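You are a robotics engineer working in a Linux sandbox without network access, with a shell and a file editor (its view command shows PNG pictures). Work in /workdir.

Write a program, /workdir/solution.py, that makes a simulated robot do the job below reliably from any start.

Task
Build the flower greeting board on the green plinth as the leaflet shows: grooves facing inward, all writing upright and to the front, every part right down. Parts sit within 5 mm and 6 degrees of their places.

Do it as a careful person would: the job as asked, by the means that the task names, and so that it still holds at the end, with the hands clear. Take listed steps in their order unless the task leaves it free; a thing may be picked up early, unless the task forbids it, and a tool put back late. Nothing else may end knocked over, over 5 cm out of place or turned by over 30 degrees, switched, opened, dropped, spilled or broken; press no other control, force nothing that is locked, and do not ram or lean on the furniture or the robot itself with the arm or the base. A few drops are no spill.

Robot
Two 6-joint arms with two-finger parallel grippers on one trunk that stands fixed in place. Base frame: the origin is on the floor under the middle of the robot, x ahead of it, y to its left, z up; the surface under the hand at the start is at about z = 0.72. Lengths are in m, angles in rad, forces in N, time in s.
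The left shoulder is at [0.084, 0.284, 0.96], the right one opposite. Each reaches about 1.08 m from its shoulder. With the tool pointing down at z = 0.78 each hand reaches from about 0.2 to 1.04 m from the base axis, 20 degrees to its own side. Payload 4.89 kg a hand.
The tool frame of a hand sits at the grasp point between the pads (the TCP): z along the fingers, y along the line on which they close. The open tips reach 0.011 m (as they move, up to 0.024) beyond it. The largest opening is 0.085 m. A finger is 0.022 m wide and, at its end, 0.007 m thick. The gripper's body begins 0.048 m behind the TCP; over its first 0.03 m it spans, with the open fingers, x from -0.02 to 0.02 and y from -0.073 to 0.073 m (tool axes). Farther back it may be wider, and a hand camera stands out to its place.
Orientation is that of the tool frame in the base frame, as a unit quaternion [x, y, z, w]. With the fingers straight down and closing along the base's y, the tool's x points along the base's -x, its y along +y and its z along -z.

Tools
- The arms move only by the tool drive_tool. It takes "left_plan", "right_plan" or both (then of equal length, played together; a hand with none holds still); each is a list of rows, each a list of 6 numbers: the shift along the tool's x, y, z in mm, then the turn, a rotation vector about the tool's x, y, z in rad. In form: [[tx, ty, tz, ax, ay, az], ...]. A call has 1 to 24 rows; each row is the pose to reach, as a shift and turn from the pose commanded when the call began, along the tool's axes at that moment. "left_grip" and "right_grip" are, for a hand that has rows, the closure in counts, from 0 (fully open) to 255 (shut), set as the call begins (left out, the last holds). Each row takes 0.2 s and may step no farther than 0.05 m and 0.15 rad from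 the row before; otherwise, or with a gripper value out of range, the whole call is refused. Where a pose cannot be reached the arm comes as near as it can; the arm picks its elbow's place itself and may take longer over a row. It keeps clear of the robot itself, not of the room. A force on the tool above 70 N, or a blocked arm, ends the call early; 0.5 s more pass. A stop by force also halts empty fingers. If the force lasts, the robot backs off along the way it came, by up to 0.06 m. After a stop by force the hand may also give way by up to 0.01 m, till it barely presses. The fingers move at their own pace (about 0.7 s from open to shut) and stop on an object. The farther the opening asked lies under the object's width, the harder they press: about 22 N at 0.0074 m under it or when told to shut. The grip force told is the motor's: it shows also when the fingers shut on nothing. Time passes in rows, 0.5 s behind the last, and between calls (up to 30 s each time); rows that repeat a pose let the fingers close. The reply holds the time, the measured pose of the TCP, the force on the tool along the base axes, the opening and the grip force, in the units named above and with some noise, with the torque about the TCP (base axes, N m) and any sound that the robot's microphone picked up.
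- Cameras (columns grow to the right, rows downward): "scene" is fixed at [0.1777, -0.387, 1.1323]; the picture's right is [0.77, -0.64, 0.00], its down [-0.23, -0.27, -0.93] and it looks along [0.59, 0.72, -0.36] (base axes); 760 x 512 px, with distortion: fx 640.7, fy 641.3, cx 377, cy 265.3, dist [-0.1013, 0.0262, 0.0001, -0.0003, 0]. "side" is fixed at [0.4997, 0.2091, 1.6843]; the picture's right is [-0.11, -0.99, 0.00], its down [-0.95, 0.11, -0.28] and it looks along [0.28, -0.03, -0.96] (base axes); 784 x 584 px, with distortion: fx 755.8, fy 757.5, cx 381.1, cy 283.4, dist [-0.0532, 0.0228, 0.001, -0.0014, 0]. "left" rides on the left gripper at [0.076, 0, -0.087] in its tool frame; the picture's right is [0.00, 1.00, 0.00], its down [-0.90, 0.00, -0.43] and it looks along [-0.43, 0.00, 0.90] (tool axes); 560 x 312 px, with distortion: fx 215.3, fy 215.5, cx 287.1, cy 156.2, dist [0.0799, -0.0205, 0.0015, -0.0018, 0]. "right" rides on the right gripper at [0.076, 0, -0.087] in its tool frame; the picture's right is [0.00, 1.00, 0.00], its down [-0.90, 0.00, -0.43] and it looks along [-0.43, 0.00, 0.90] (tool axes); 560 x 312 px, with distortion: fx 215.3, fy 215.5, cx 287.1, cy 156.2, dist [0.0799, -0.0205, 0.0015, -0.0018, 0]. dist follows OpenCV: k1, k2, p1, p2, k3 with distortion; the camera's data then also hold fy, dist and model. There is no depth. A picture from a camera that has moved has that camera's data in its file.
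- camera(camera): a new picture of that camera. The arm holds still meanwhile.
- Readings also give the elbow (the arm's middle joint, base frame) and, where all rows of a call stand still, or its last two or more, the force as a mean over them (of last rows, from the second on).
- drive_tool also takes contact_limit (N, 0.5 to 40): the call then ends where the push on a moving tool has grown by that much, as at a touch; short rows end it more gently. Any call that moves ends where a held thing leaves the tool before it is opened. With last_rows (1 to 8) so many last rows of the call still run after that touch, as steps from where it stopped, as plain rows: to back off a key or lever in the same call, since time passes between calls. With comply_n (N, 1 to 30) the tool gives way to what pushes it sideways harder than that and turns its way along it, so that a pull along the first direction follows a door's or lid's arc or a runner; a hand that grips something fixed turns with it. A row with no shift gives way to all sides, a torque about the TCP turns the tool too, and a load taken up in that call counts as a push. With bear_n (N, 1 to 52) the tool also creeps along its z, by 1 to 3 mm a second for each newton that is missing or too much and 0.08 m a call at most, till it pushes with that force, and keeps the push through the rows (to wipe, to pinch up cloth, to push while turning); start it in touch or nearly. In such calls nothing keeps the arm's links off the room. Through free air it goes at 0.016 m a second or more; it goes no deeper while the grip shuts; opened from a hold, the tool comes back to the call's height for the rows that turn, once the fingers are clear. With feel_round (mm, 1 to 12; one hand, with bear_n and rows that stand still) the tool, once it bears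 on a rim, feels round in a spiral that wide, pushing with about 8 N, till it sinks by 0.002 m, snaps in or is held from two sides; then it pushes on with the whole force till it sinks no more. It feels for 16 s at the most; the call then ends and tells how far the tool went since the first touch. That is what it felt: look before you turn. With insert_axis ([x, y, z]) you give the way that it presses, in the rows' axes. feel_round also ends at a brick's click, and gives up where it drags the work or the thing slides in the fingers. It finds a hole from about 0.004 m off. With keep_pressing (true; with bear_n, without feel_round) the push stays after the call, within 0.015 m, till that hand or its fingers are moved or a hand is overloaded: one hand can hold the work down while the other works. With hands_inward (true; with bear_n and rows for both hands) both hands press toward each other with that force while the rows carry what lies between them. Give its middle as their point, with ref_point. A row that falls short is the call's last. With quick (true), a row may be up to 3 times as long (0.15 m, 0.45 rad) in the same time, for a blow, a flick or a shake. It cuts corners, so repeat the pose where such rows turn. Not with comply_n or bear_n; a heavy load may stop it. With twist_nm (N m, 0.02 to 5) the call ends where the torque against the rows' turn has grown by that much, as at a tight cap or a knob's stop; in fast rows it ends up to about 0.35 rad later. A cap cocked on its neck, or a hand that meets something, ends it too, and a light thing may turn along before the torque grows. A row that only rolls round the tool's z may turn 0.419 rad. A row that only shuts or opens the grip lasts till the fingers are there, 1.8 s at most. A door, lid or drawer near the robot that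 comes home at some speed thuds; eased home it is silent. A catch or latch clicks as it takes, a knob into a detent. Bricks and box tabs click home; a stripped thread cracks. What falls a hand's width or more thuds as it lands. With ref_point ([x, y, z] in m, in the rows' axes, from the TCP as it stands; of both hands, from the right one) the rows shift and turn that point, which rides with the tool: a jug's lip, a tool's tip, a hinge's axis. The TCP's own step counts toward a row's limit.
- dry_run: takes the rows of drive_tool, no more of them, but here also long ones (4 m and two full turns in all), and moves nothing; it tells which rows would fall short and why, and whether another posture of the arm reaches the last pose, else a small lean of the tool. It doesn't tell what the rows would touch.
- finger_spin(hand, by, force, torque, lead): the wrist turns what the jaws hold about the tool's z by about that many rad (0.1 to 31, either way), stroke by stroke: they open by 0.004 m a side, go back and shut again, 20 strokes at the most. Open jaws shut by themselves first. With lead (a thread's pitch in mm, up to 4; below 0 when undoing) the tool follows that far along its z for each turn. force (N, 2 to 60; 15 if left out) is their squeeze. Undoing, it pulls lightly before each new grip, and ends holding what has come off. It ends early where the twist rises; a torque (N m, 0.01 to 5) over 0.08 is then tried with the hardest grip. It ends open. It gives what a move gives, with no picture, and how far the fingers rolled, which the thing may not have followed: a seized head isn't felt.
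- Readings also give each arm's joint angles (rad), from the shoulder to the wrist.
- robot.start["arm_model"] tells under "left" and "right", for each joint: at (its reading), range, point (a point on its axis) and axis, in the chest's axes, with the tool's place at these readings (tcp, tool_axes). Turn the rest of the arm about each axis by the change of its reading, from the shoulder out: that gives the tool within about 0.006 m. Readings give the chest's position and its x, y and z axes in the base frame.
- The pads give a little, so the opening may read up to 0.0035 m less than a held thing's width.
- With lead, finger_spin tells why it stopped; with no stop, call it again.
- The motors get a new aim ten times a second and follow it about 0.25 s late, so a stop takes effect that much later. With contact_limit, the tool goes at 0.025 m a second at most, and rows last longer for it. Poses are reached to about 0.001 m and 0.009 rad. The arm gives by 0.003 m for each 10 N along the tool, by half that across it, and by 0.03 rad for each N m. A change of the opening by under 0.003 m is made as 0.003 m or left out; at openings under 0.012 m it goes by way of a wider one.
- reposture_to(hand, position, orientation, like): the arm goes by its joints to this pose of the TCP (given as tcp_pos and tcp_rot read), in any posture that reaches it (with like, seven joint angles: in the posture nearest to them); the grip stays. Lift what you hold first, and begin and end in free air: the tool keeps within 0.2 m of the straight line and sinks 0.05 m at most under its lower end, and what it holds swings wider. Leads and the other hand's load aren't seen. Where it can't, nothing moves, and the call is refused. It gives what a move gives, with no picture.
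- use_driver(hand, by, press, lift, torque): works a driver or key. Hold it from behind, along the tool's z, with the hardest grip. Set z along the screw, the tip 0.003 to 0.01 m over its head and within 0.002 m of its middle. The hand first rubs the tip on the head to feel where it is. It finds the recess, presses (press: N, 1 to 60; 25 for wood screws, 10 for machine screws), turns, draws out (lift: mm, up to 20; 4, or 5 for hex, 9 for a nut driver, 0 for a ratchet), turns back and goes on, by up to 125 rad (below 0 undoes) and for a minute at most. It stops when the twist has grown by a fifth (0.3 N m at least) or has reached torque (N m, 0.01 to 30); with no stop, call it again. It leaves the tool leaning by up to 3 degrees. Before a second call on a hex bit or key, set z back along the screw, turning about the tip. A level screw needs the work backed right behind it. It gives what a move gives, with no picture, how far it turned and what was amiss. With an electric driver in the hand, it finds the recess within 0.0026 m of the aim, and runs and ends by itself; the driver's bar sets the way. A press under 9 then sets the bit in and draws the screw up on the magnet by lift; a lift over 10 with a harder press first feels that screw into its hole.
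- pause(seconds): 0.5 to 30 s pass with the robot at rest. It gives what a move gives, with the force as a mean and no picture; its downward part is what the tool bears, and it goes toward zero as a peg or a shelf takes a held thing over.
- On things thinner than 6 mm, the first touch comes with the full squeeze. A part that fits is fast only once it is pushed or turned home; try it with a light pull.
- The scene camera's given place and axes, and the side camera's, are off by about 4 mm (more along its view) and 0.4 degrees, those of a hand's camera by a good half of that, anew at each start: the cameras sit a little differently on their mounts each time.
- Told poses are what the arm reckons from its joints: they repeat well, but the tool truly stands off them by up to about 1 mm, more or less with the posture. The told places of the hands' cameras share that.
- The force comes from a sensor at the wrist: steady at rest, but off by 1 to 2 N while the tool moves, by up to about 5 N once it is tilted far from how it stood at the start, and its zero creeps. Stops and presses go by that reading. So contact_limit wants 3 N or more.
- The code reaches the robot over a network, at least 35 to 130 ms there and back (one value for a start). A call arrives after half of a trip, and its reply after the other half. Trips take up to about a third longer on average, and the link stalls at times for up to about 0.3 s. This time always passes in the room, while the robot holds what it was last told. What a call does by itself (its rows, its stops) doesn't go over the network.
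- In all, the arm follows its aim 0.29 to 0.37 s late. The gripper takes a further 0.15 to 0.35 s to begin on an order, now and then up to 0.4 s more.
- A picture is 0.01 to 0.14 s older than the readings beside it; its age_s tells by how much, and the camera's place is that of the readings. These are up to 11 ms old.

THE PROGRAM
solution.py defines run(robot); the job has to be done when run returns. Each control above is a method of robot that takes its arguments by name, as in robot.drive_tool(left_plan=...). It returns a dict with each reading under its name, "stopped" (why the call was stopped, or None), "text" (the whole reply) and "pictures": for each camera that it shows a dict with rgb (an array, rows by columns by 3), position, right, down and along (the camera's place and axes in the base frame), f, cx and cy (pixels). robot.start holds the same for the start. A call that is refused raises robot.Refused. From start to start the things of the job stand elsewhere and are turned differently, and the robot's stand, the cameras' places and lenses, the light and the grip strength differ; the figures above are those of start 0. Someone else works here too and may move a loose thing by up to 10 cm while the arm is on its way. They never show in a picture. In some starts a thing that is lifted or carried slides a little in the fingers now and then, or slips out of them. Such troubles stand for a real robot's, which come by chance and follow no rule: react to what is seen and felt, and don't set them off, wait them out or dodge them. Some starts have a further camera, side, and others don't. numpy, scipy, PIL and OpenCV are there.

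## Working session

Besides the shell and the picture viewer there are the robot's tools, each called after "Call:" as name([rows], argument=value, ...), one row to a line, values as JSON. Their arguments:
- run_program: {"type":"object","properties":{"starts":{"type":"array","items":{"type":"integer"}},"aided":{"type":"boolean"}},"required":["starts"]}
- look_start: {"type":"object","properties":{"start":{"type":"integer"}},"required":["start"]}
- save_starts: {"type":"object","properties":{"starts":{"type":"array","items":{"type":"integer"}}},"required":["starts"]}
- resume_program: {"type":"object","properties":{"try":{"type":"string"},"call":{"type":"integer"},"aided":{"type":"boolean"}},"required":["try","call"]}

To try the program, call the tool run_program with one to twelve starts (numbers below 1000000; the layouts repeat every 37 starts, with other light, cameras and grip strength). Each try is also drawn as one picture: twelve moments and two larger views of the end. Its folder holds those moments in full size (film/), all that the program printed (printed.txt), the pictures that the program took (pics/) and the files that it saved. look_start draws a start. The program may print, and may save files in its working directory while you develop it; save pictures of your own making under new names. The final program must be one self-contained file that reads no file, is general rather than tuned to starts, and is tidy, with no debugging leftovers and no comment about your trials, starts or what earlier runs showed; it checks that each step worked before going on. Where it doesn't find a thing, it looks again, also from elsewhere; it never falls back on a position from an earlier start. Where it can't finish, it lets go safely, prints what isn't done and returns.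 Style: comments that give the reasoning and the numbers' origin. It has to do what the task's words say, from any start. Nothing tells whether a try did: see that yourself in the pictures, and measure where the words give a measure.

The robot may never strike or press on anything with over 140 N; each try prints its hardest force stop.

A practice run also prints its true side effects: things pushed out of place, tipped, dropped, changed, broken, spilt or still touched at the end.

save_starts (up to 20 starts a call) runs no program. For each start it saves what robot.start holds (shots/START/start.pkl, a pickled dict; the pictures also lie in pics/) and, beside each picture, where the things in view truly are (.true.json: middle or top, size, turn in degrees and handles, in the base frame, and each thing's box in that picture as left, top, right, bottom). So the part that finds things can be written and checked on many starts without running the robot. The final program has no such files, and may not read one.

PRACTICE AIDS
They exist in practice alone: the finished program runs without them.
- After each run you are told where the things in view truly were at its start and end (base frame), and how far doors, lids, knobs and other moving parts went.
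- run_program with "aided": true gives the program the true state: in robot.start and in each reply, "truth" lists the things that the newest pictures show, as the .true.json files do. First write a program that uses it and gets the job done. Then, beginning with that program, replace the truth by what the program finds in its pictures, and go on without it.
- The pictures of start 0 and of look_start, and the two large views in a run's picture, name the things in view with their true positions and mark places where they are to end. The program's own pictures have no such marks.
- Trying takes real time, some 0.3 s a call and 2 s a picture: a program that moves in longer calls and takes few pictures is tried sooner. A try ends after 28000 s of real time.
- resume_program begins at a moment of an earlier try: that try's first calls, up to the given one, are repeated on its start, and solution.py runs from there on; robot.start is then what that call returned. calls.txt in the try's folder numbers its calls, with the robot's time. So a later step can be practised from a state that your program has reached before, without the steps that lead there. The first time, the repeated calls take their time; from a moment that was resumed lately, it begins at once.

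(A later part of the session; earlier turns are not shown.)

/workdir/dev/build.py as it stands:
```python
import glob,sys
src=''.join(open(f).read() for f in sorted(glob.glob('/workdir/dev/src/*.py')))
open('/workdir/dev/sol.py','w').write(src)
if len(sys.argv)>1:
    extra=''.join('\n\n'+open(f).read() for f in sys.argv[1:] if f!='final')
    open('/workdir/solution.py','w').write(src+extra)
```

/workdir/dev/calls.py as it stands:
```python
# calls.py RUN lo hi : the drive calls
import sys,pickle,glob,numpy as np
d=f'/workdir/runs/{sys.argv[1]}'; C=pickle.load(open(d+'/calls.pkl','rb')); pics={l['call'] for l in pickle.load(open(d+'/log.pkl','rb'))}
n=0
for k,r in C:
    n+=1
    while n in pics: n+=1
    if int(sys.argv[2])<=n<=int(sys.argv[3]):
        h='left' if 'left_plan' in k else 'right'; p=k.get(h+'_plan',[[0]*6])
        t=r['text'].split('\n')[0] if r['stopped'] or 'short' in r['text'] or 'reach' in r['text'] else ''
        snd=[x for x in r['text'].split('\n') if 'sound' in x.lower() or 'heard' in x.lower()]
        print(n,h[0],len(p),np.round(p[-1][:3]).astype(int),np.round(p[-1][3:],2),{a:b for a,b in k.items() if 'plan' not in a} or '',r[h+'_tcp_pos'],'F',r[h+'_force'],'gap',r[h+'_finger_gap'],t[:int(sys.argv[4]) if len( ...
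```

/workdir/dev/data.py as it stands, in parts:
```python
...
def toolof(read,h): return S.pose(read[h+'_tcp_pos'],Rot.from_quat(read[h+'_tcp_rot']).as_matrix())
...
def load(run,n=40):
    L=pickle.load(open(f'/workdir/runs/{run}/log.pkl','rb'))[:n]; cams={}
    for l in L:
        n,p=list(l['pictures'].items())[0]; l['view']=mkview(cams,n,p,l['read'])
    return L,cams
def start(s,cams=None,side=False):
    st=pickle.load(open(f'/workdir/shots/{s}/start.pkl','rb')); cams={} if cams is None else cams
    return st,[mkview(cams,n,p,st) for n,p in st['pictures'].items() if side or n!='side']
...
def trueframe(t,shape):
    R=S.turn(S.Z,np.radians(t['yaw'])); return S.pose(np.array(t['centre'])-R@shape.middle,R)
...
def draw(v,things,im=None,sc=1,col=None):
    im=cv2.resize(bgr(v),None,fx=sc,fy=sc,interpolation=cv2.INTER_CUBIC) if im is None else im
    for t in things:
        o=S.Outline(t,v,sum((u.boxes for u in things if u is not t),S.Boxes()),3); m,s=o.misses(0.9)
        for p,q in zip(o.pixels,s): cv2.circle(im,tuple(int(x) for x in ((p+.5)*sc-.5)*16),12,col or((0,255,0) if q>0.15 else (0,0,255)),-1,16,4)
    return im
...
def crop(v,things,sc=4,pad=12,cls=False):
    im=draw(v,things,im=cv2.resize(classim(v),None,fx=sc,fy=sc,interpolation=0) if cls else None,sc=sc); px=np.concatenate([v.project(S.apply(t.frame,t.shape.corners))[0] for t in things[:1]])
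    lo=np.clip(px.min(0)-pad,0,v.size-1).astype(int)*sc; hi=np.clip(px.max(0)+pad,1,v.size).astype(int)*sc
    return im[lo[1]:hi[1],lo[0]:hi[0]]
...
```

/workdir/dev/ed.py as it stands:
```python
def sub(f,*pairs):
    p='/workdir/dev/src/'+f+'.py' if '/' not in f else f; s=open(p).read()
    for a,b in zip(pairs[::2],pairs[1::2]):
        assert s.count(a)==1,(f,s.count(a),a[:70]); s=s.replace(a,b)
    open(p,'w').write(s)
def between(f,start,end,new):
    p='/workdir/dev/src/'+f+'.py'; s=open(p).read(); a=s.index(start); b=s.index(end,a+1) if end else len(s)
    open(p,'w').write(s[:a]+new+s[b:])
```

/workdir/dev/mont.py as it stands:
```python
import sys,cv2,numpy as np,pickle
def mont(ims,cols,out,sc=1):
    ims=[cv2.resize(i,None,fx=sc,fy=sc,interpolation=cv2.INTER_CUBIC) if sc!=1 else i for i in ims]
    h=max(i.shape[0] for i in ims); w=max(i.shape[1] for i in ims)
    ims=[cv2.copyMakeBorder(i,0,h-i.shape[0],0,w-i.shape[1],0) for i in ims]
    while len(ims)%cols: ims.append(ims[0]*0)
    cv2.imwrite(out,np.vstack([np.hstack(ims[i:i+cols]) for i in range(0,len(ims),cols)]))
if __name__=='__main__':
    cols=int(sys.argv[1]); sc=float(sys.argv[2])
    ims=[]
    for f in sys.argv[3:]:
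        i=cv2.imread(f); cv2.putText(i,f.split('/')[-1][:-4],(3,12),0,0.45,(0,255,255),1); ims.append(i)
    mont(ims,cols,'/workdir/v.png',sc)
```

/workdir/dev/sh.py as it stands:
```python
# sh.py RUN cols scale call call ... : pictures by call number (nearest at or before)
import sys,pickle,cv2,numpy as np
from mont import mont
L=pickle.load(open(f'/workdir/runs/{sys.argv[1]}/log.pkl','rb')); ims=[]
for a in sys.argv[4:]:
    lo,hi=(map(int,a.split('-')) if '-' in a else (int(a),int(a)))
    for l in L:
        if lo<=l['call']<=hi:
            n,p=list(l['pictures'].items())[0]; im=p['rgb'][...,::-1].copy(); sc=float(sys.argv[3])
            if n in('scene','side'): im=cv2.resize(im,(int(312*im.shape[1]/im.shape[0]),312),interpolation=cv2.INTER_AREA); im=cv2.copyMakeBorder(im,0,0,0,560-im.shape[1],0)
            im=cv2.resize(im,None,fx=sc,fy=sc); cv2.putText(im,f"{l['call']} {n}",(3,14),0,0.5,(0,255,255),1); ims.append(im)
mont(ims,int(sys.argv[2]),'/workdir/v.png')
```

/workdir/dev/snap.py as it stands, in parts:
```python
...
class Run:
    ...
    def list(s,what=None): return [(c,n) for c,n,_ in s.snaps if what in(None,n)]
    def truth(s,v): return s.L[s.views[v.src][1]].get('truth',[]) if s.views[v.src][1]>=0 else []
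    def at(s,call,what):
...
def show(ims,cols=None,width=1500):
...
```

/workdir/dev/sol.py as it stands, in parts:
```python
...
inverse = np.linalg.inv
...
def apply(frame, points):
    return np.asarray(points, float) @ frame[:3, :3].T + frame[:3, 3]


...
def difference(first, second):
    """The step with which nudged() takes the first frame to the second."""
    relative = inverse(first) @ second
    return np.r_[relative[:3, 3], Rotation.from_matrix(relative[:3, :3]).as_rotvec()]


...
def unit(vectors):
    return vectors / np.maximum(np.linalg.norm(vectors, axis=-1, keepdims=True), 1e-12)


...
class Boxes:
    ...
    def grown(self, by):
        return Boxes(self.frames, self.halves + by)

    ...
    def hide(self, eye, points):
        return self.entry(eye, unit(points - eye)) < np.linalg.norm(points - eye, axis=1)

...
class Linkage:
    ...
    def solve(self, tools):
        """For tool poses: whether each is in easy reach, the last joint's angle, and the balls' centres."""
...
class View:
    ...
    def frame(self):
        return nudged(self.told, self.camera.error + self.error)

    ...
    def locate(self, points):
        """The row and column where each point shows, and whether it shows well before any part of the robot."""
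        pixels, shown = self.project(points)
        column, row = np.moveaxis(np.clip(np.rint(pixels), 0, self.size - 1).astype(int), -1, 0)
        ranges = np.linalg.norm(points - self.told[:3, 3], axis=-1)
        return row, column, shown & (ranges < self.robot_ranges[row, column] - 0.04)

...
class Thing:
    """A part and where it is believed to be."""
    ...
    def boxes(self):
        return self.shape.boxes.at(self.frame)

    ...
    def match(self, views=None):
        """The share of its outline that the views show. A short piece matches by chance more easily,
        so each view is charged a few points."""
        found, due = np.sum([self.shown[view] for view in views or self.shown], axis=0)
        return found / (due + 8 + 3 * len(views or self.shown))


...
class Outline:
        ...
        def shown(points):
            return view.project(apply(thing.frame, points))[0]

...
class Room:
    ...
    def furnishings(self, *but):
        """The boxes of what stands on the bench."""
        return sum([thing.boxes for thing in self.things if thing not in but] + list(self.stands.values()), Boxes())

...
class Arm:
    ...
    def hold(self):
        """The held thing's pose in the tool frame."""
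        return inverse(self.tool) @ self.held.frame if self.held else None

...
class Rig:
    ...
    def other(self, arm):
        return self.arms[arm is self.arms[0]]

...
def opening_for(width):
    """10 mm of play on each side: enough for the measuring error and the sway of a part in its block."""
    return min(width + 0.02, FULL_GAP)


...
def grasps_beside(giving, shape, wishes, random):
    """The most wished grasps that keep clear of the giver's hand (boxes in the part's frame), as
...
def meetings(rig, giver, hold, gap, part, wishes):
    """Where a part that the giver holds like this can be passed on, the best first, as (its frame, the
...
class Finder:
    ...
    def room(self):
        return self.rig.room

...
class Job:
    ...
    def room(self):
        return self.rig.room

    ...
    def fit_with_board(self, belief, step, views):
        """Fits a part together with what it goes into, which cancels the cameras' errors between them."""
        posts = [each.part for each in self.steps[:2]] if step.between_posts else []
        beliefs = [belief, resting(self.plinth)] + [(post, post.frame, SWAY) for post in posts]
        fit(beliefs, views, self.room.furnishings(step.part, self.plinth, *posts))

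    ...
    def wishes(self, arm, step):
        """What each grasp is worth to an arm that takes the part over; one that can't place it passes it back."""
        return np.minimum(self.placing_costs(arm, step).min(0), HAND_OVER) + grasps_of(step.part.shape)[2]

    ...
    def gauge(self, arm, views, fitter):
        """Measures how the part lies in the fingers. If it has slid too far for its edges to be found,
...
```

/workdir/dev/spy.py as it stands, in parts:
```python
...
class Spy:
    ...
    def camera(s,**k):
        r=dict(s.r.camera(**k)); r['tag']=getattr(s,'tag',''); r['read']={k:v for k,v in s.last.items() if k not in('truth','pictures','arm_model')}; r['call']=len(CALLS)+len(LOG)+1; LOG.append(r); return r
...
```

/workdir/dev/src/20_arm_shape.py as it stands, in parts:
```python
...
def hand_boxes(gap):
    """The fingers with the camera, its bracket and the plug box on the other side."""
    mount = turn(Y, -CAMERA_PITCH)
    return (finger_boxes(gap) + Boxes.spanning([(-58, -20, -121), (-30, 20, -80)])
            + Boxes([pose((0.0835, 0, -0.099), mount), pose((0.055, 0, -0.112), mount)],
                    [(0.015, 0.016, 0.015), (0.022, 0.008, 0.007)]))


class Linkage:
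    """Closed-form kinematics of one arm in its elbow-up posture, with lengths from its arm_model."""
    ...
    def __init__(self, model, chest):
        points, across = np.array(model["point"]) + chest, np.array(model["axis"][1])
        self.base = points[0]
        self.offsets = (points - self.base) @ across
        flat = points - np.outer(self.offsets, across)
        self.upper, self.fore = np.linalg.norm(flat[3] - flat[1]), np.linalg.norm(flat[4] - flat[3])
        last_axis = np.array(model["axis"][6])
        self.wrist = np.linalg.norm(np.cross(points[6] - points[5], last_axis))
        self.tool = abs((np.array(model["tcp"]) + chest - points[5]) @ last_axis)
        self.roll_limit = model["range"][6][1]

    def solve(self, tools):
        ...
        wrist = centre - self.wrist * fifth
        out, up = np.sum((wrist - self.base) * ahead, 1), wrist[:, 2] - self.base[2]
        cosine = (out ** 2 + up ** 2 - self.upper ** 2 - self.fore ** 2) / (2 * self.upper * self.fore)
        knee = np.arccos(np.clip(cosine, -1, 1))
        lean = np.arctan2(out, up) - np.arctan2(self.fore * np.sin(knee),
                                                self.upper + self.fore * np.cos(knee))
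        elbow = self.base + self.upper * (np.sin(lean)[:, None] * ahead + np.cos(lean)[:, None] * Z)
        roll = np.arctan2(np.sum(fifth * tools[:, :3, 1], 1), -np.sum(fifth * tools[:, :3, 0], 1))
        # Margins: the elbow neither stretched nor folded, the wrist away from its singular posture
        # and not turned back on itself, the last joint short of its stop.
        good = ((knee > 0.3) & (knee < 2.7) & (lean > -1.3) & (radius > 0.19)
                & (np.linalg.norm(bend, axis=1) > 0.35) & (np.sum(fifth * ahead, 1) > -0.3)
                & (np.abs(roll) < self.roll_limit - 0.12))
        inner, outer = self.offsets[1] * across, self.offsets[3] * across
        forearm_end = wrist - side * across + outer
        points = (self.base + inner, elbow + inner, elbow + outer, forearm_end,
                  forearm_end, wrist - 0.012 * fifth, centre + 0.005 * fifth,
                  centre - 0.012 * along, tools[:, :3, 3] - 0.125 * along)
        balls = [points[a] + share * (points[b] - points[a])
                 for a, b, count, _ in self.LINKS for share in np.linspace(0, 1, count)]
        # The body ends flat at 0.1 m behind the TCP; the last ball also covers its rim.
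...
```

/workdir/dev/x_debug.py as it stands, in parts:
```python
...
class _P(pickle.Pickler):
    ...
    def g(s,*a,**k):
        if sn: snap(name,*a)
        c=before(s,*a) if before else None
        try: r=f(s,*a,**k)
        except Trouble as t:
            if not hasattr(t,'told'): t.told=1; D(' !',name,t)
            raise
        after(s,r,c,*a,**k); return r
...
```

```bash
cd /workdir/dev; python sh.py 012_start2 3 0.8 221 223 231 238 250 252 321 324 338
```

```text
(no output)
```

View /workdir/v.png

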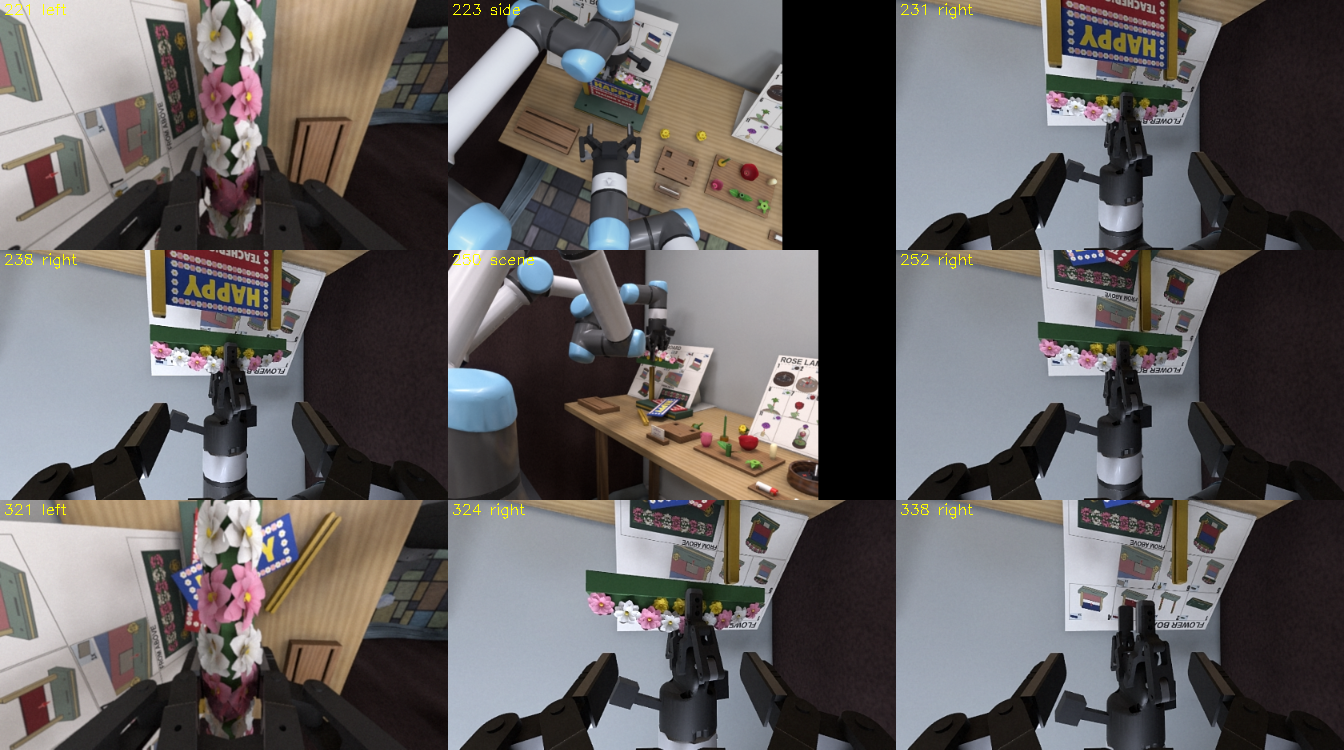

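```bash
cd /workdir/dev; cat > /tmp/a.py <<'EOF'
import sys; sys.path.insert(0,'/workdir/dev')
from snap import *
R=Run('012_start2'); ims=[]
for c in (224,231,238):
    job,(arm,views)=R.at(c,'gauge'); st=job.steps[4]
    job.gauge(arm,views,lambda b:job.fit_with_board(b,st,views))
    P=S.inverse(job.plinth.frame); print(c,len(views))
    for s in job.steps[:2]: print('  post foot/top',1e3*S.apply(P@s.part.frame,[(0,0,0),(0,0,.173)]).ravel(),'%.2f'%s.part.match(),[(v.camera.name,round(a),round(b)) for v,(a,b) in s.part.shown.items()], np.degrees(S.difference(s.seat,P@s.part.frame)[3:]))
    print('  crown',1e3*S.apply(P@st.part.frame,[(-.1,0,0),(.1,0,0)]).ravel())
    T=R.truth(views[-1]); tp=[t for t in T if 'plinth' in t['name']] or [t for t in R.truth(views[1]) if 'plinth' in t['name']]
    PT=S.inverse(trueframe(tp[0],S.PLINTH))
    print('  true',[(t['name'][:9],1e3*S.apply(PT,t['centre']),round(t['yaw']-tp[0]['yaw'],1),t.get('tilt')) for t in T if any(k in t['name'] for k in('post','crown','blue'))])
    if c==238: ims=[crop(v,[st.part,job.steps[0].part,job.steps[1].part],4,25) for v in views[1:]]
print(T[0])
show(ims)
EOF
python /tmp/a.py
```

```text
224 4
  post foot/top [-105.92   24.79    0.76 -110.36   31.43  173.57] 0.71 [('left', 0, 0), ('scene', 24, 28), ('side', 2, 2), ('right', 38, 41)] [-2.43 -1.08 19.64]
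  post foot/top [ 99.64  19.42  -2.08  99.72  20.04 170.92] 0.77 [('left', 0, 0), ('scene', 40, 52), ('side', 24, 24), ('right', 48, 48)] [ 0.21 -0.03  0.87]
  crown [-105.28   29.39  197.77   94.52   20.44  196.8 ]
  true [('blue lett', array([ -2.27,  21.09, 127.  ]), -1.0, 1), ('gold groo', array([-101.27,   22.55,   93.  ]), 0.0, 1), ('gold groo', array([99.74, 19.53, 92.  ]), 180.0, 0), ('pink flow', array([ -5.12,  25.19, 227.  ]), -3.0, 1)]
231 4
  post foot/top [-105.52   24.15    1.03 -110.19   30.84  173.84] 0.68 [('left', 0, 0), ('scene', 24, 28), ('side', 3, 3), ('right', 36, 41)] [-2.47 -1.13 20.51]
  post foot/top [ 99.61  19.51  -1.98  99.85  19.79 171.02] 0.72 [('left', 0, 0), ('scene', 38, 52), ('side', 23, 23), ('right', 27, 29)] [ 0.09 -0.08  0.62]
  crown [-105.66   31.6   196.07   94.02   20.28  196.16]
  true [('blue lett', array([ -1.27,  21.06, 127.  ]), -1.0, 0), ('gold groo', array([-101.27,   22.55,   93.  ]), 0.0, 1), ('gold groo', array([99.74, 19.53, 92.  ]), 180.0, 0), ('pink flow', array([ -6.09,  26.23, 226.  ]), -4.0, 1)]
238 4
  post foot/top [-105.19   24.04    1.91 -108.72   30.    174.77] 0.71 [('left', 0, 0), ('scene', 24, 28), ('side', 3, 3), ('right', 39, 42)] [-2.15 -0.82 19.39]
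  post foot/top [ 99.65  19.45  -2.04  99.92  19.71 170.96] 0.78 [('left', 0, 0), ('scene', 41, 52), ('side', 24, 24), ('right', 46, 48)] [ 0.08 -0.09  0.87]
  crown [-105.55   29.8   196.75   94.23   20.46  196.78]
  true [('blue lett', array([ -1.27,  21.06, 127.  ]), -1.0, 0), ('gold groo', array([-100.28,   22.51,   93.  ]), 0.0, 1), ('gold groo', array([99.74, 19.53, 92.  ]), 180.0, 0), ('pink flow', array([ -6.12,  25.23, 227.  ]), -3.0, 1)]
{'name': 'green plinth', 'centre': [0.814, 0.177, 0.734], 'size': [0.25, 0.1, 0.028], 'yaw': -88.0, 'tilt': 0, 'foot_top_z': [0.72, 0.748]}
```

View /workdir/v.png

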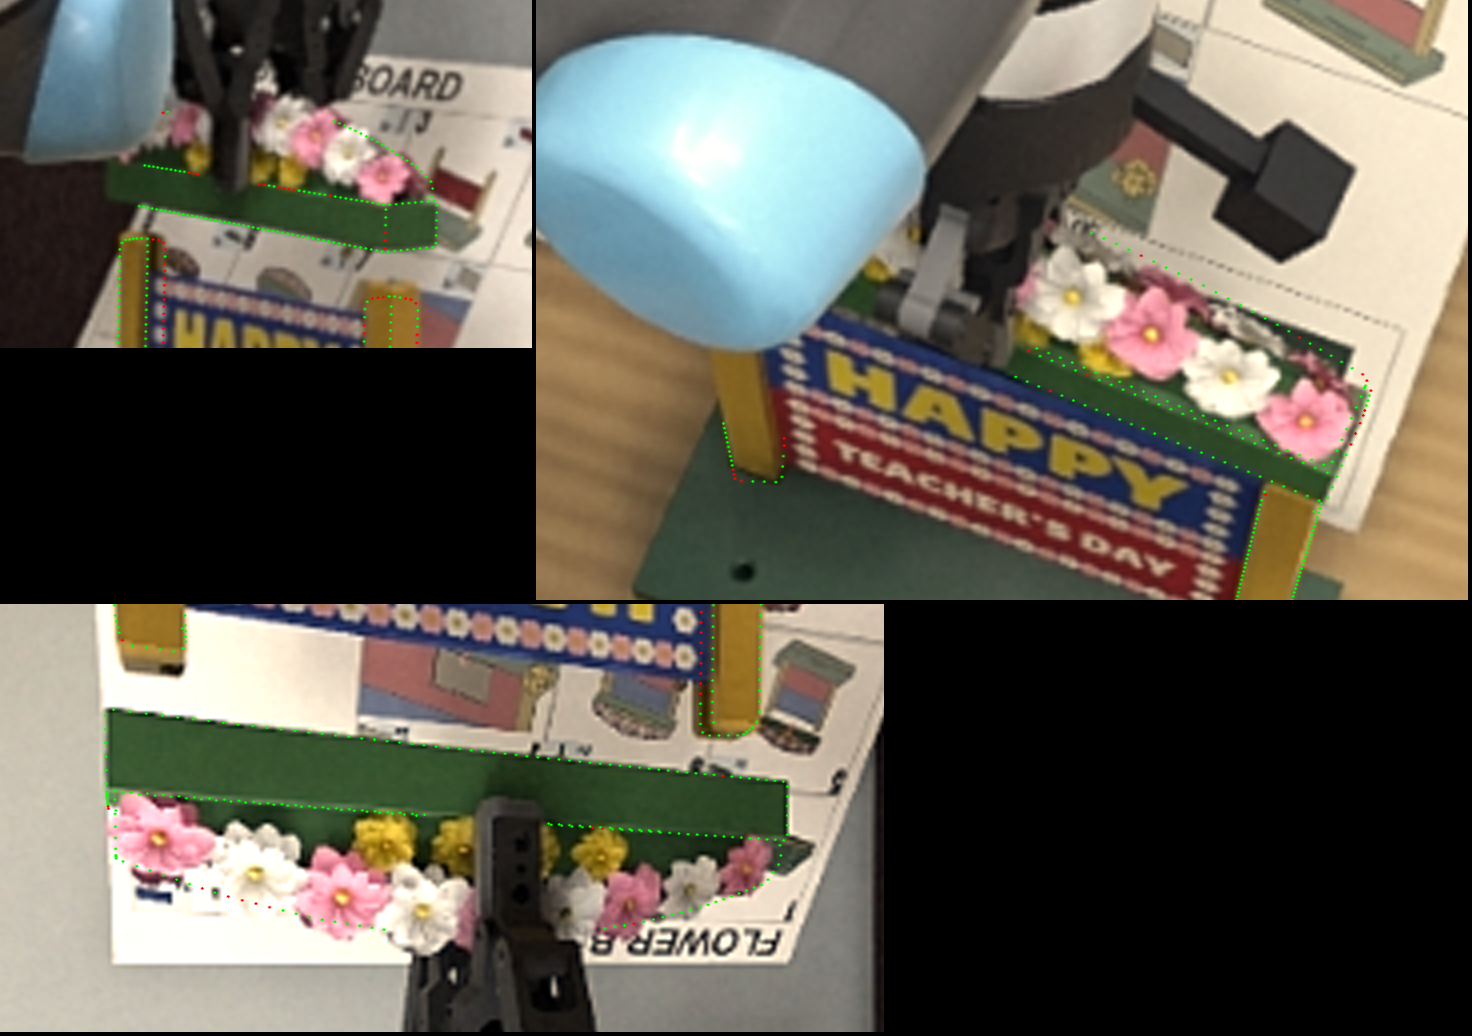

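```bash
cd /workdir/dev
sed -i "s/t=r\['text'\].split('\\\\n')\[0\] if .*/t=' '.join(x for x in r['text'].split('\\\\n') if not x.startswith(('left_','right_','time_s','chest')))/" calls.py; python calls.py 012_start35 376 381 420;  python calls.py 012_start35 205 209 200;python calls.py 012_start2 243 246 100 | cut -c100-; python sh.py 012_start35 3 0.8 203 211-214 304 307 373
```

```text
376 r 15 [ 0  0 50] [-0.    0.    0.01] {'contact_limit': 6} [0.5418, -0.0513, 1.0483] F [-0.4, 0.5, -1.0] gap 0.0536 right joints allow a turn about the tool's z of: [3.142, -2.967] stops so far: 1, the hardest at 106 N 
377 r 6 [0 0 0] [0. 0. 0.] {'right_grip': 183} [0.5419, -0.0513, 1.0485] F [0.4, 0.9, -0.8] gap 0.036 right joints allow a turn about the tool's z of: [3.142, -2.967] stops so far: 1, the hardest at 106 N 
378 l 6 [0 0 0] [0. 0. 0.] {'left_grip': 93} [0.5243, -0.0358, 1.037] F [-1.5, 2.9, 0.6] gap 0.054 left joints allow a turn about the tool's z of: [0.698, -5.236] stops so far: 1, the hardest at 106 N 
379 l 8 [  0   0 -50] [-0.  0.  0.]  [0.5034, -0.0207, 1.0309] F [-1.1, 2.5, 0.4] gap 0.054 left hand out of reach, approached as far as the arm can: row 4 (row 4: joint 4 at its end (1 is at the shoulder); short by 0.008 m and 0.0 rad) left joints allow a turn about the tool's z of: [0.698, -5.236] stops so far: 1, the hardest at 106 N 
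380 r 4 [ 6  7 -8] [-0. -0.  0.]  [0.5417, -0.0514, 1.06] F [-0.8, 0.6, -1.4] gap 0.036 right joints allow a turn about the tool's z of: [3.142, -2.967] stops so far: 1, the hardest at 106 N 
381 l 14 [ 113  -15 -162] [ 0.92  0.32 -0.64]  [0.5021, -0.0196, 1.0311] F [-1.3, 2.1, 0.9] gap 0.054 left hand out of reach, approached as far as the arm can: row 1 (row 1: joint 4 at its end (1 is at the shoulder); short by 0.027 m and 0.0 rad) left joints allow a turn about the tool's z of: [0.698, -5.236] stops so far: 1, the hardest at 106 N 
205 r 14 [ 0  0 51] [-0.  0.  0.] {'contact_limit': 6} [0.47, -0.3712, 0.7596] F [-0.3, 0.3, 0.6] gap 0.052 right joints allow a turn about the tool's z of: [0.873, -5.061] 
206 r 6 [0 0 0] [0. 0. 0.] {'right_grip': 189} [0.4699, -0.3711, 0.7596] F [-0.4, 0.4, 0.6] gap 0.032 right joints allow a turn about the tool's z of: [0.873, -5.061] 
207 r 7 [  0   0 -35] [-0. -0. -0.]  [0.4696, -0.371, 0.7949] F [-0.1, 0.1, -0.6] gap 0.032 right joints allow a turn about the tool's z of: [0.873, -5.061] 
208 r 13 [ -47  177 -160] [ 0.01 -0.   -0.  ]  [0.4605, -0.4251, 0.8591] F [-0.4, 0.4, -0.4] gap 0.022 right joints allow a turn about the tool's z of: [1.047, -4.887] stopped in row 4 (right hand): the held thing left the tool; the commanded pose is now the measured one 
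209 l 9 [  0   0 -60] [ 0. -0.  0.]  [0.3518, -0.0358, 1.1016] F [-0.3, 0.1, 0.1] gap 0.0853 left joints allow a turn about the tool's z of: [2.793, -3.316] 
ints allow a turn about the tool's z of: [4.712, -1.222] 
oints allow a turn about the tool's z of: [2.967, -3.142] 
0851 right joints allow a turn about the tool's z of: [3.316, -2.793] 
joints allow a turn about the tool's z of: [4.712, -1.222] 
```

View /workdir/v.png

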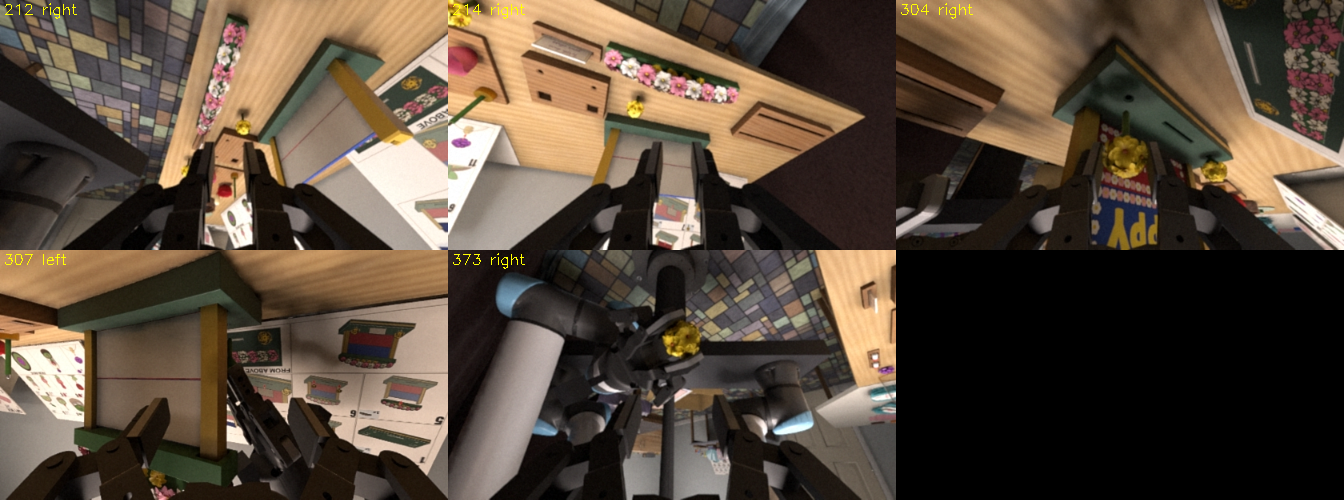

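```bash
cd /workdir/dev; cat > /tmp/a.py <<'EOF'
import sys; sys.path.insert(0,'/workdir/dev')
from snap import *
R=Run('012_start35'); C=pickle.load(open(R.dir+'/calls.pkl','rb'))
print(R.start['arm_model']['left']['range'])
for k,r in C[-9:-4]:
    T=toolof(r,'left'); job,_=R.at(999,'end'); g=job.rig.arms[0].linkage.solve(T[None]); print(r['left_joint angles'],g[0],g[1])
def st(v,P):
    r,c,ok=v.locate(P); x=cv2.GaussianBlur(v.rgb,(0,0),.6)[r[ok],c[ok]]+.04
    return np.c_[np.log(x[:,0]/x[:,1]),np.log(x[:,1]/x[:,2]),x[:,1]-.04,v.colours[r[ok],c[ok]][:,:3]]
A={}
for run in('012_start35','012_start2','012_start1'):
  R=Run(run)
  for c,_ in R.list('gauge')[3:9]:
    if c>310: continue
    job,(arm,views)=R.at(c,'gauge'); P=job.plinth.frame; bl=job.room.furnishings(job.plinth,*[s.part for s in job.steps[:2]])
    for v in views:
        e=v.frame[:3,3]; e0=S.apply(S.inverse(P),e)
        for key,pts,n in [('post',np.array([(sx*.1+nx*.009+o*abs(ny),.02+ny*.009+o*abs(nx),z) for z in np.linspace(.05,.14,8)]),np.array([nx,ny,0])) for sx in(-1,1) for nx,ny in((1,0),(-1,0),(0,1),(0,-1)) for o in(-.005,)]+[('pside',np.array([(x,s*.05,.018) for x in np.linspace(-.11,.11,9)]),np.array([0,s,0])) for s in(1,-1)]+[('pend',np.array([(s*.125,y,.015) for y in np.linspace(-.04,.04,9)]),np.array([s,0,0])) for s in(1,-1)]+[('ptop',np.array([(x,y,.028) for x in(-.06,.06,-.117,.117) for y in(-.04,-.01)]),S.Z)]:
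            if S.unit(e0-pts.mean(0))@n<.3: continue
            W=S.apply(P,pts); W=W[~(bl+job.steps[0].part.boxes.grown(-.003)+job.steps[1].part.boxes.grown(-.003)).hide(e,W)]
            if len(W)>3:
                x=st(v,W)
                if len(x)>3: A.setdefault(key,[]).append(np.median(x,0))
for k,a in A.items():
    a=np.array(a); cl=a[:,5 if k=='post' else 3]; bad=a[cl<.5]; print(k,len(a),'bad',len(bad),'| good med',np.median(a[cl>=.5,:3],0)); print(' ',' '.join('%.2f,%.2f,%.2f'%tuple(x[:3]) for x in bad[:14]))
EOF
timeout 500 python /tmp/a.py
```

```text
[[-2.96706, 2.96706], [-1.65806, 1.95477], [0.0, 0.0], [0.03491, 2.86234], [-1.15192, 4.76475], [-2.96706, 2.96706], [-3.05433, 3.05433]]
[0.522, 0.822, 0.0, 2.087, 4.763, 1.461, -2.285] [ True] [2.28]
[0.524, 0.822, 0.0, 2.087, 4.763, 1.461, -2.285] [ True] [2.28]
[0.522, 0.813, 0.0, 2.101, 4.756, 1.461, -2.283] [ True] [2.28]
[0.744, 0.065, 0.0, 2.211, 3.119, 2.232, -1.121] [ True] [1.12]
[0.552, 0.103, 0.0, 1.73, 1.838, 1.571, -0.246] [ True] [0.25]
ptop 36 bad 0 | good med [-0.16  0.19  0.58]
  
post 118 bad 24 | good med [0.28 0.97 0.69]
  0.23,0.66,0.57 0.31,0.64,0.48 0.23,0.66,0.58 0.31,0.63,0.46 0.31,0.46,0.33 0.20,0.45,0.74 0.20,0.45,0.74 0.20,0.46,0.75 0.43,0.77,0.44 0.36,0.75,0.56 0.19,0.45,0.76 0.40,0.77,0.32 0.16,0.32,0.86 0.42,0.33,0.33
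pside 26 bad 20 | good med [-0.11  0.35  0.26]
  0.24,0.65,0.40 -0.02,0.51,0.26 0.22,0.61,0.36 -0.01,0.42,0.28 -0.00,0.47,0.28 -0.02,0.46,0.26 0.21,0.73,0.58 0.21,0.73,0.57 0.21,0.75,0.59 0.20,0.73,0.54 0.20,0.72,0.50 0.20,0.73,0.51 0.19,0.73,0.54 0.18,0.72,0.54
pend 19 bad 1 | good med [-0.13  0.31  0.33]
  0.11,0.52,0.19
```

```bash
cd /workdir/dev; cat > /tmp/e.py <<'EOF'
import sys; sys.path.insert(0,'/workdir/dev')
from ed import *
sub('20_arm_shape',
'''        self.roll_limit = model["range"][6][1]
''','''        self.roll_limit, self.nod_range = model["range"][6][1], model["range"][4]
''',
'''        # Margins: the elbow''','''        nod = lean + knee + np.arctan2(fifth[:, 2], np.sum(fifth * ahead, 1))  # the first wrist joint
        # Margins: the elbow''',
'''the last joint short of its stop.''','''its joints short of their stops.''',
'''                & (np.abs(roll) < self.roll_limit - 0.12))''',
'''                & (nod > self.nod_range[0] + 0.15) & (nod < self.nod_range[1] - 0.15)
                & (np.abs(roll) < self.roll_limit - 0.12))
        self.dbg = lean, knee, nod''')
EOF
python /tmp/e.py; python build.py; cat > /tmp/a.py <<'EOF'
import sys; sys.path.insert(0,'/workdir/dev')
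from snap import *
R=Run('012_start35'); C=pickle.load(open(R.dir+'/calls.pkl','rb'))
for h in S.HANDS:
    K=S.Linkage(R.start['arm_model'][h],R.start['chest position']); T=np.array([toolof(r,h) for k,r in C]); Q=np.array([r[h+'_joint angles'] for k,r in C])
    g=K.solve(T); print(h,abs(np.array(K.dbg).T-Q[:,[1,3,4]]).max(0),Q.min(0),Q.max(0),g[0].mean())
job,(giver,st)=R.at(342,'hand_over')
for a in job.rig.arms: a.linkage=S.Linkage(R.start['arm_model'][a.name],R.start['chest position'])
taker=job.rig.other(giver); w=job.wishes(taker,st); print(giver.gap,giver.hold[:3],np.sort(w)[:5])
for i in range(3):
    giving=(S.hand_boxes(giver.gap)+S.hand_boxes(S.opening_for(giver.gap))).at(S.inverse(giver.hold))
    t,ws,c=S.grasps_beside(giving,st.part.shape,w,job.rig.random); print(len(t),np.sort(c)[:3],len(list(S.itertools.islice(S.meetings(job.rig,giver,giver.hold,giver.gap,st.part,w),6))))
EOF
python /tmp/a.py; sed -i '/self.dbg = /d' src/20_arm_shape.py
```

```text
left [0. 0. 0.] [ 0.48 -0.2   0.    0.36  1.53  0.79 -2.38] [1.12 1.47 0.   2.21 4.76 2.23 1.72] 0.950207468879668
right [0. 0. 0.] [-1.66 -0.61  0.    0.77  0.64  0.87 -2.85] [0.7  0.78 0.   2.69 3.63 2.41 2.93] 1.0
0.006 [[-0.68 -0.68  0.26 -0.  ]
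 [ 0.71 -0.71 -0.    0.  ]
 [ 0.18  0.18  0.97  0.01]] [0.59 0.59 0.89 0.89 0.94]
150 [0.79 0.79 0.79] 0
150 [0.79 0.79 0.79] 0
150 [0.79 0.79 0.79] 0
```

```bash
cd /workdir/dev; python build.py; cat > /tmp/a.py <<'EOF'
import sys; sys.path.insert(0,'/workdir/dev')
from snap import *
ims=[]
for run,cs in(('012_start1',(83,113,137,206)),('012_start35',(140,238))):
  R=Run(run)
  for c in cs:
    what='sits' if c in(83,113) else 'gauge'
    job,(a,views)=R.at(c,what); P=job.plinth.frame
    for v in views:
      if v.camera.name in S.HANDS:
        for st in job.steps[:1 if c==83 else 2]:
            F=P@st.seat; top=S.apply(F,(0,0,.168)); r,cc,ok=v.locate(top)
            if ok and not job.room.furnishings(*[s.part for s in job.steps[:2]]).hide(v.frame[:3,3],top[None])[0]:
                im=draw(v,[S.Thing(S.POST,F)],sc=6); k=int(.02*215/np.linalg.norm(top-v.frame[:3,3]))
                k=min(k,26); x=im[max(r-k,0)*6:(r+k)*6,max(cc-k,0)*6:(cc+k)*6]; ims.append(cv2.resize(x,(220,220)))
show(ims[:12],width=1400)
EOF
python /tmp/a.py
```

```text
(no output)
```

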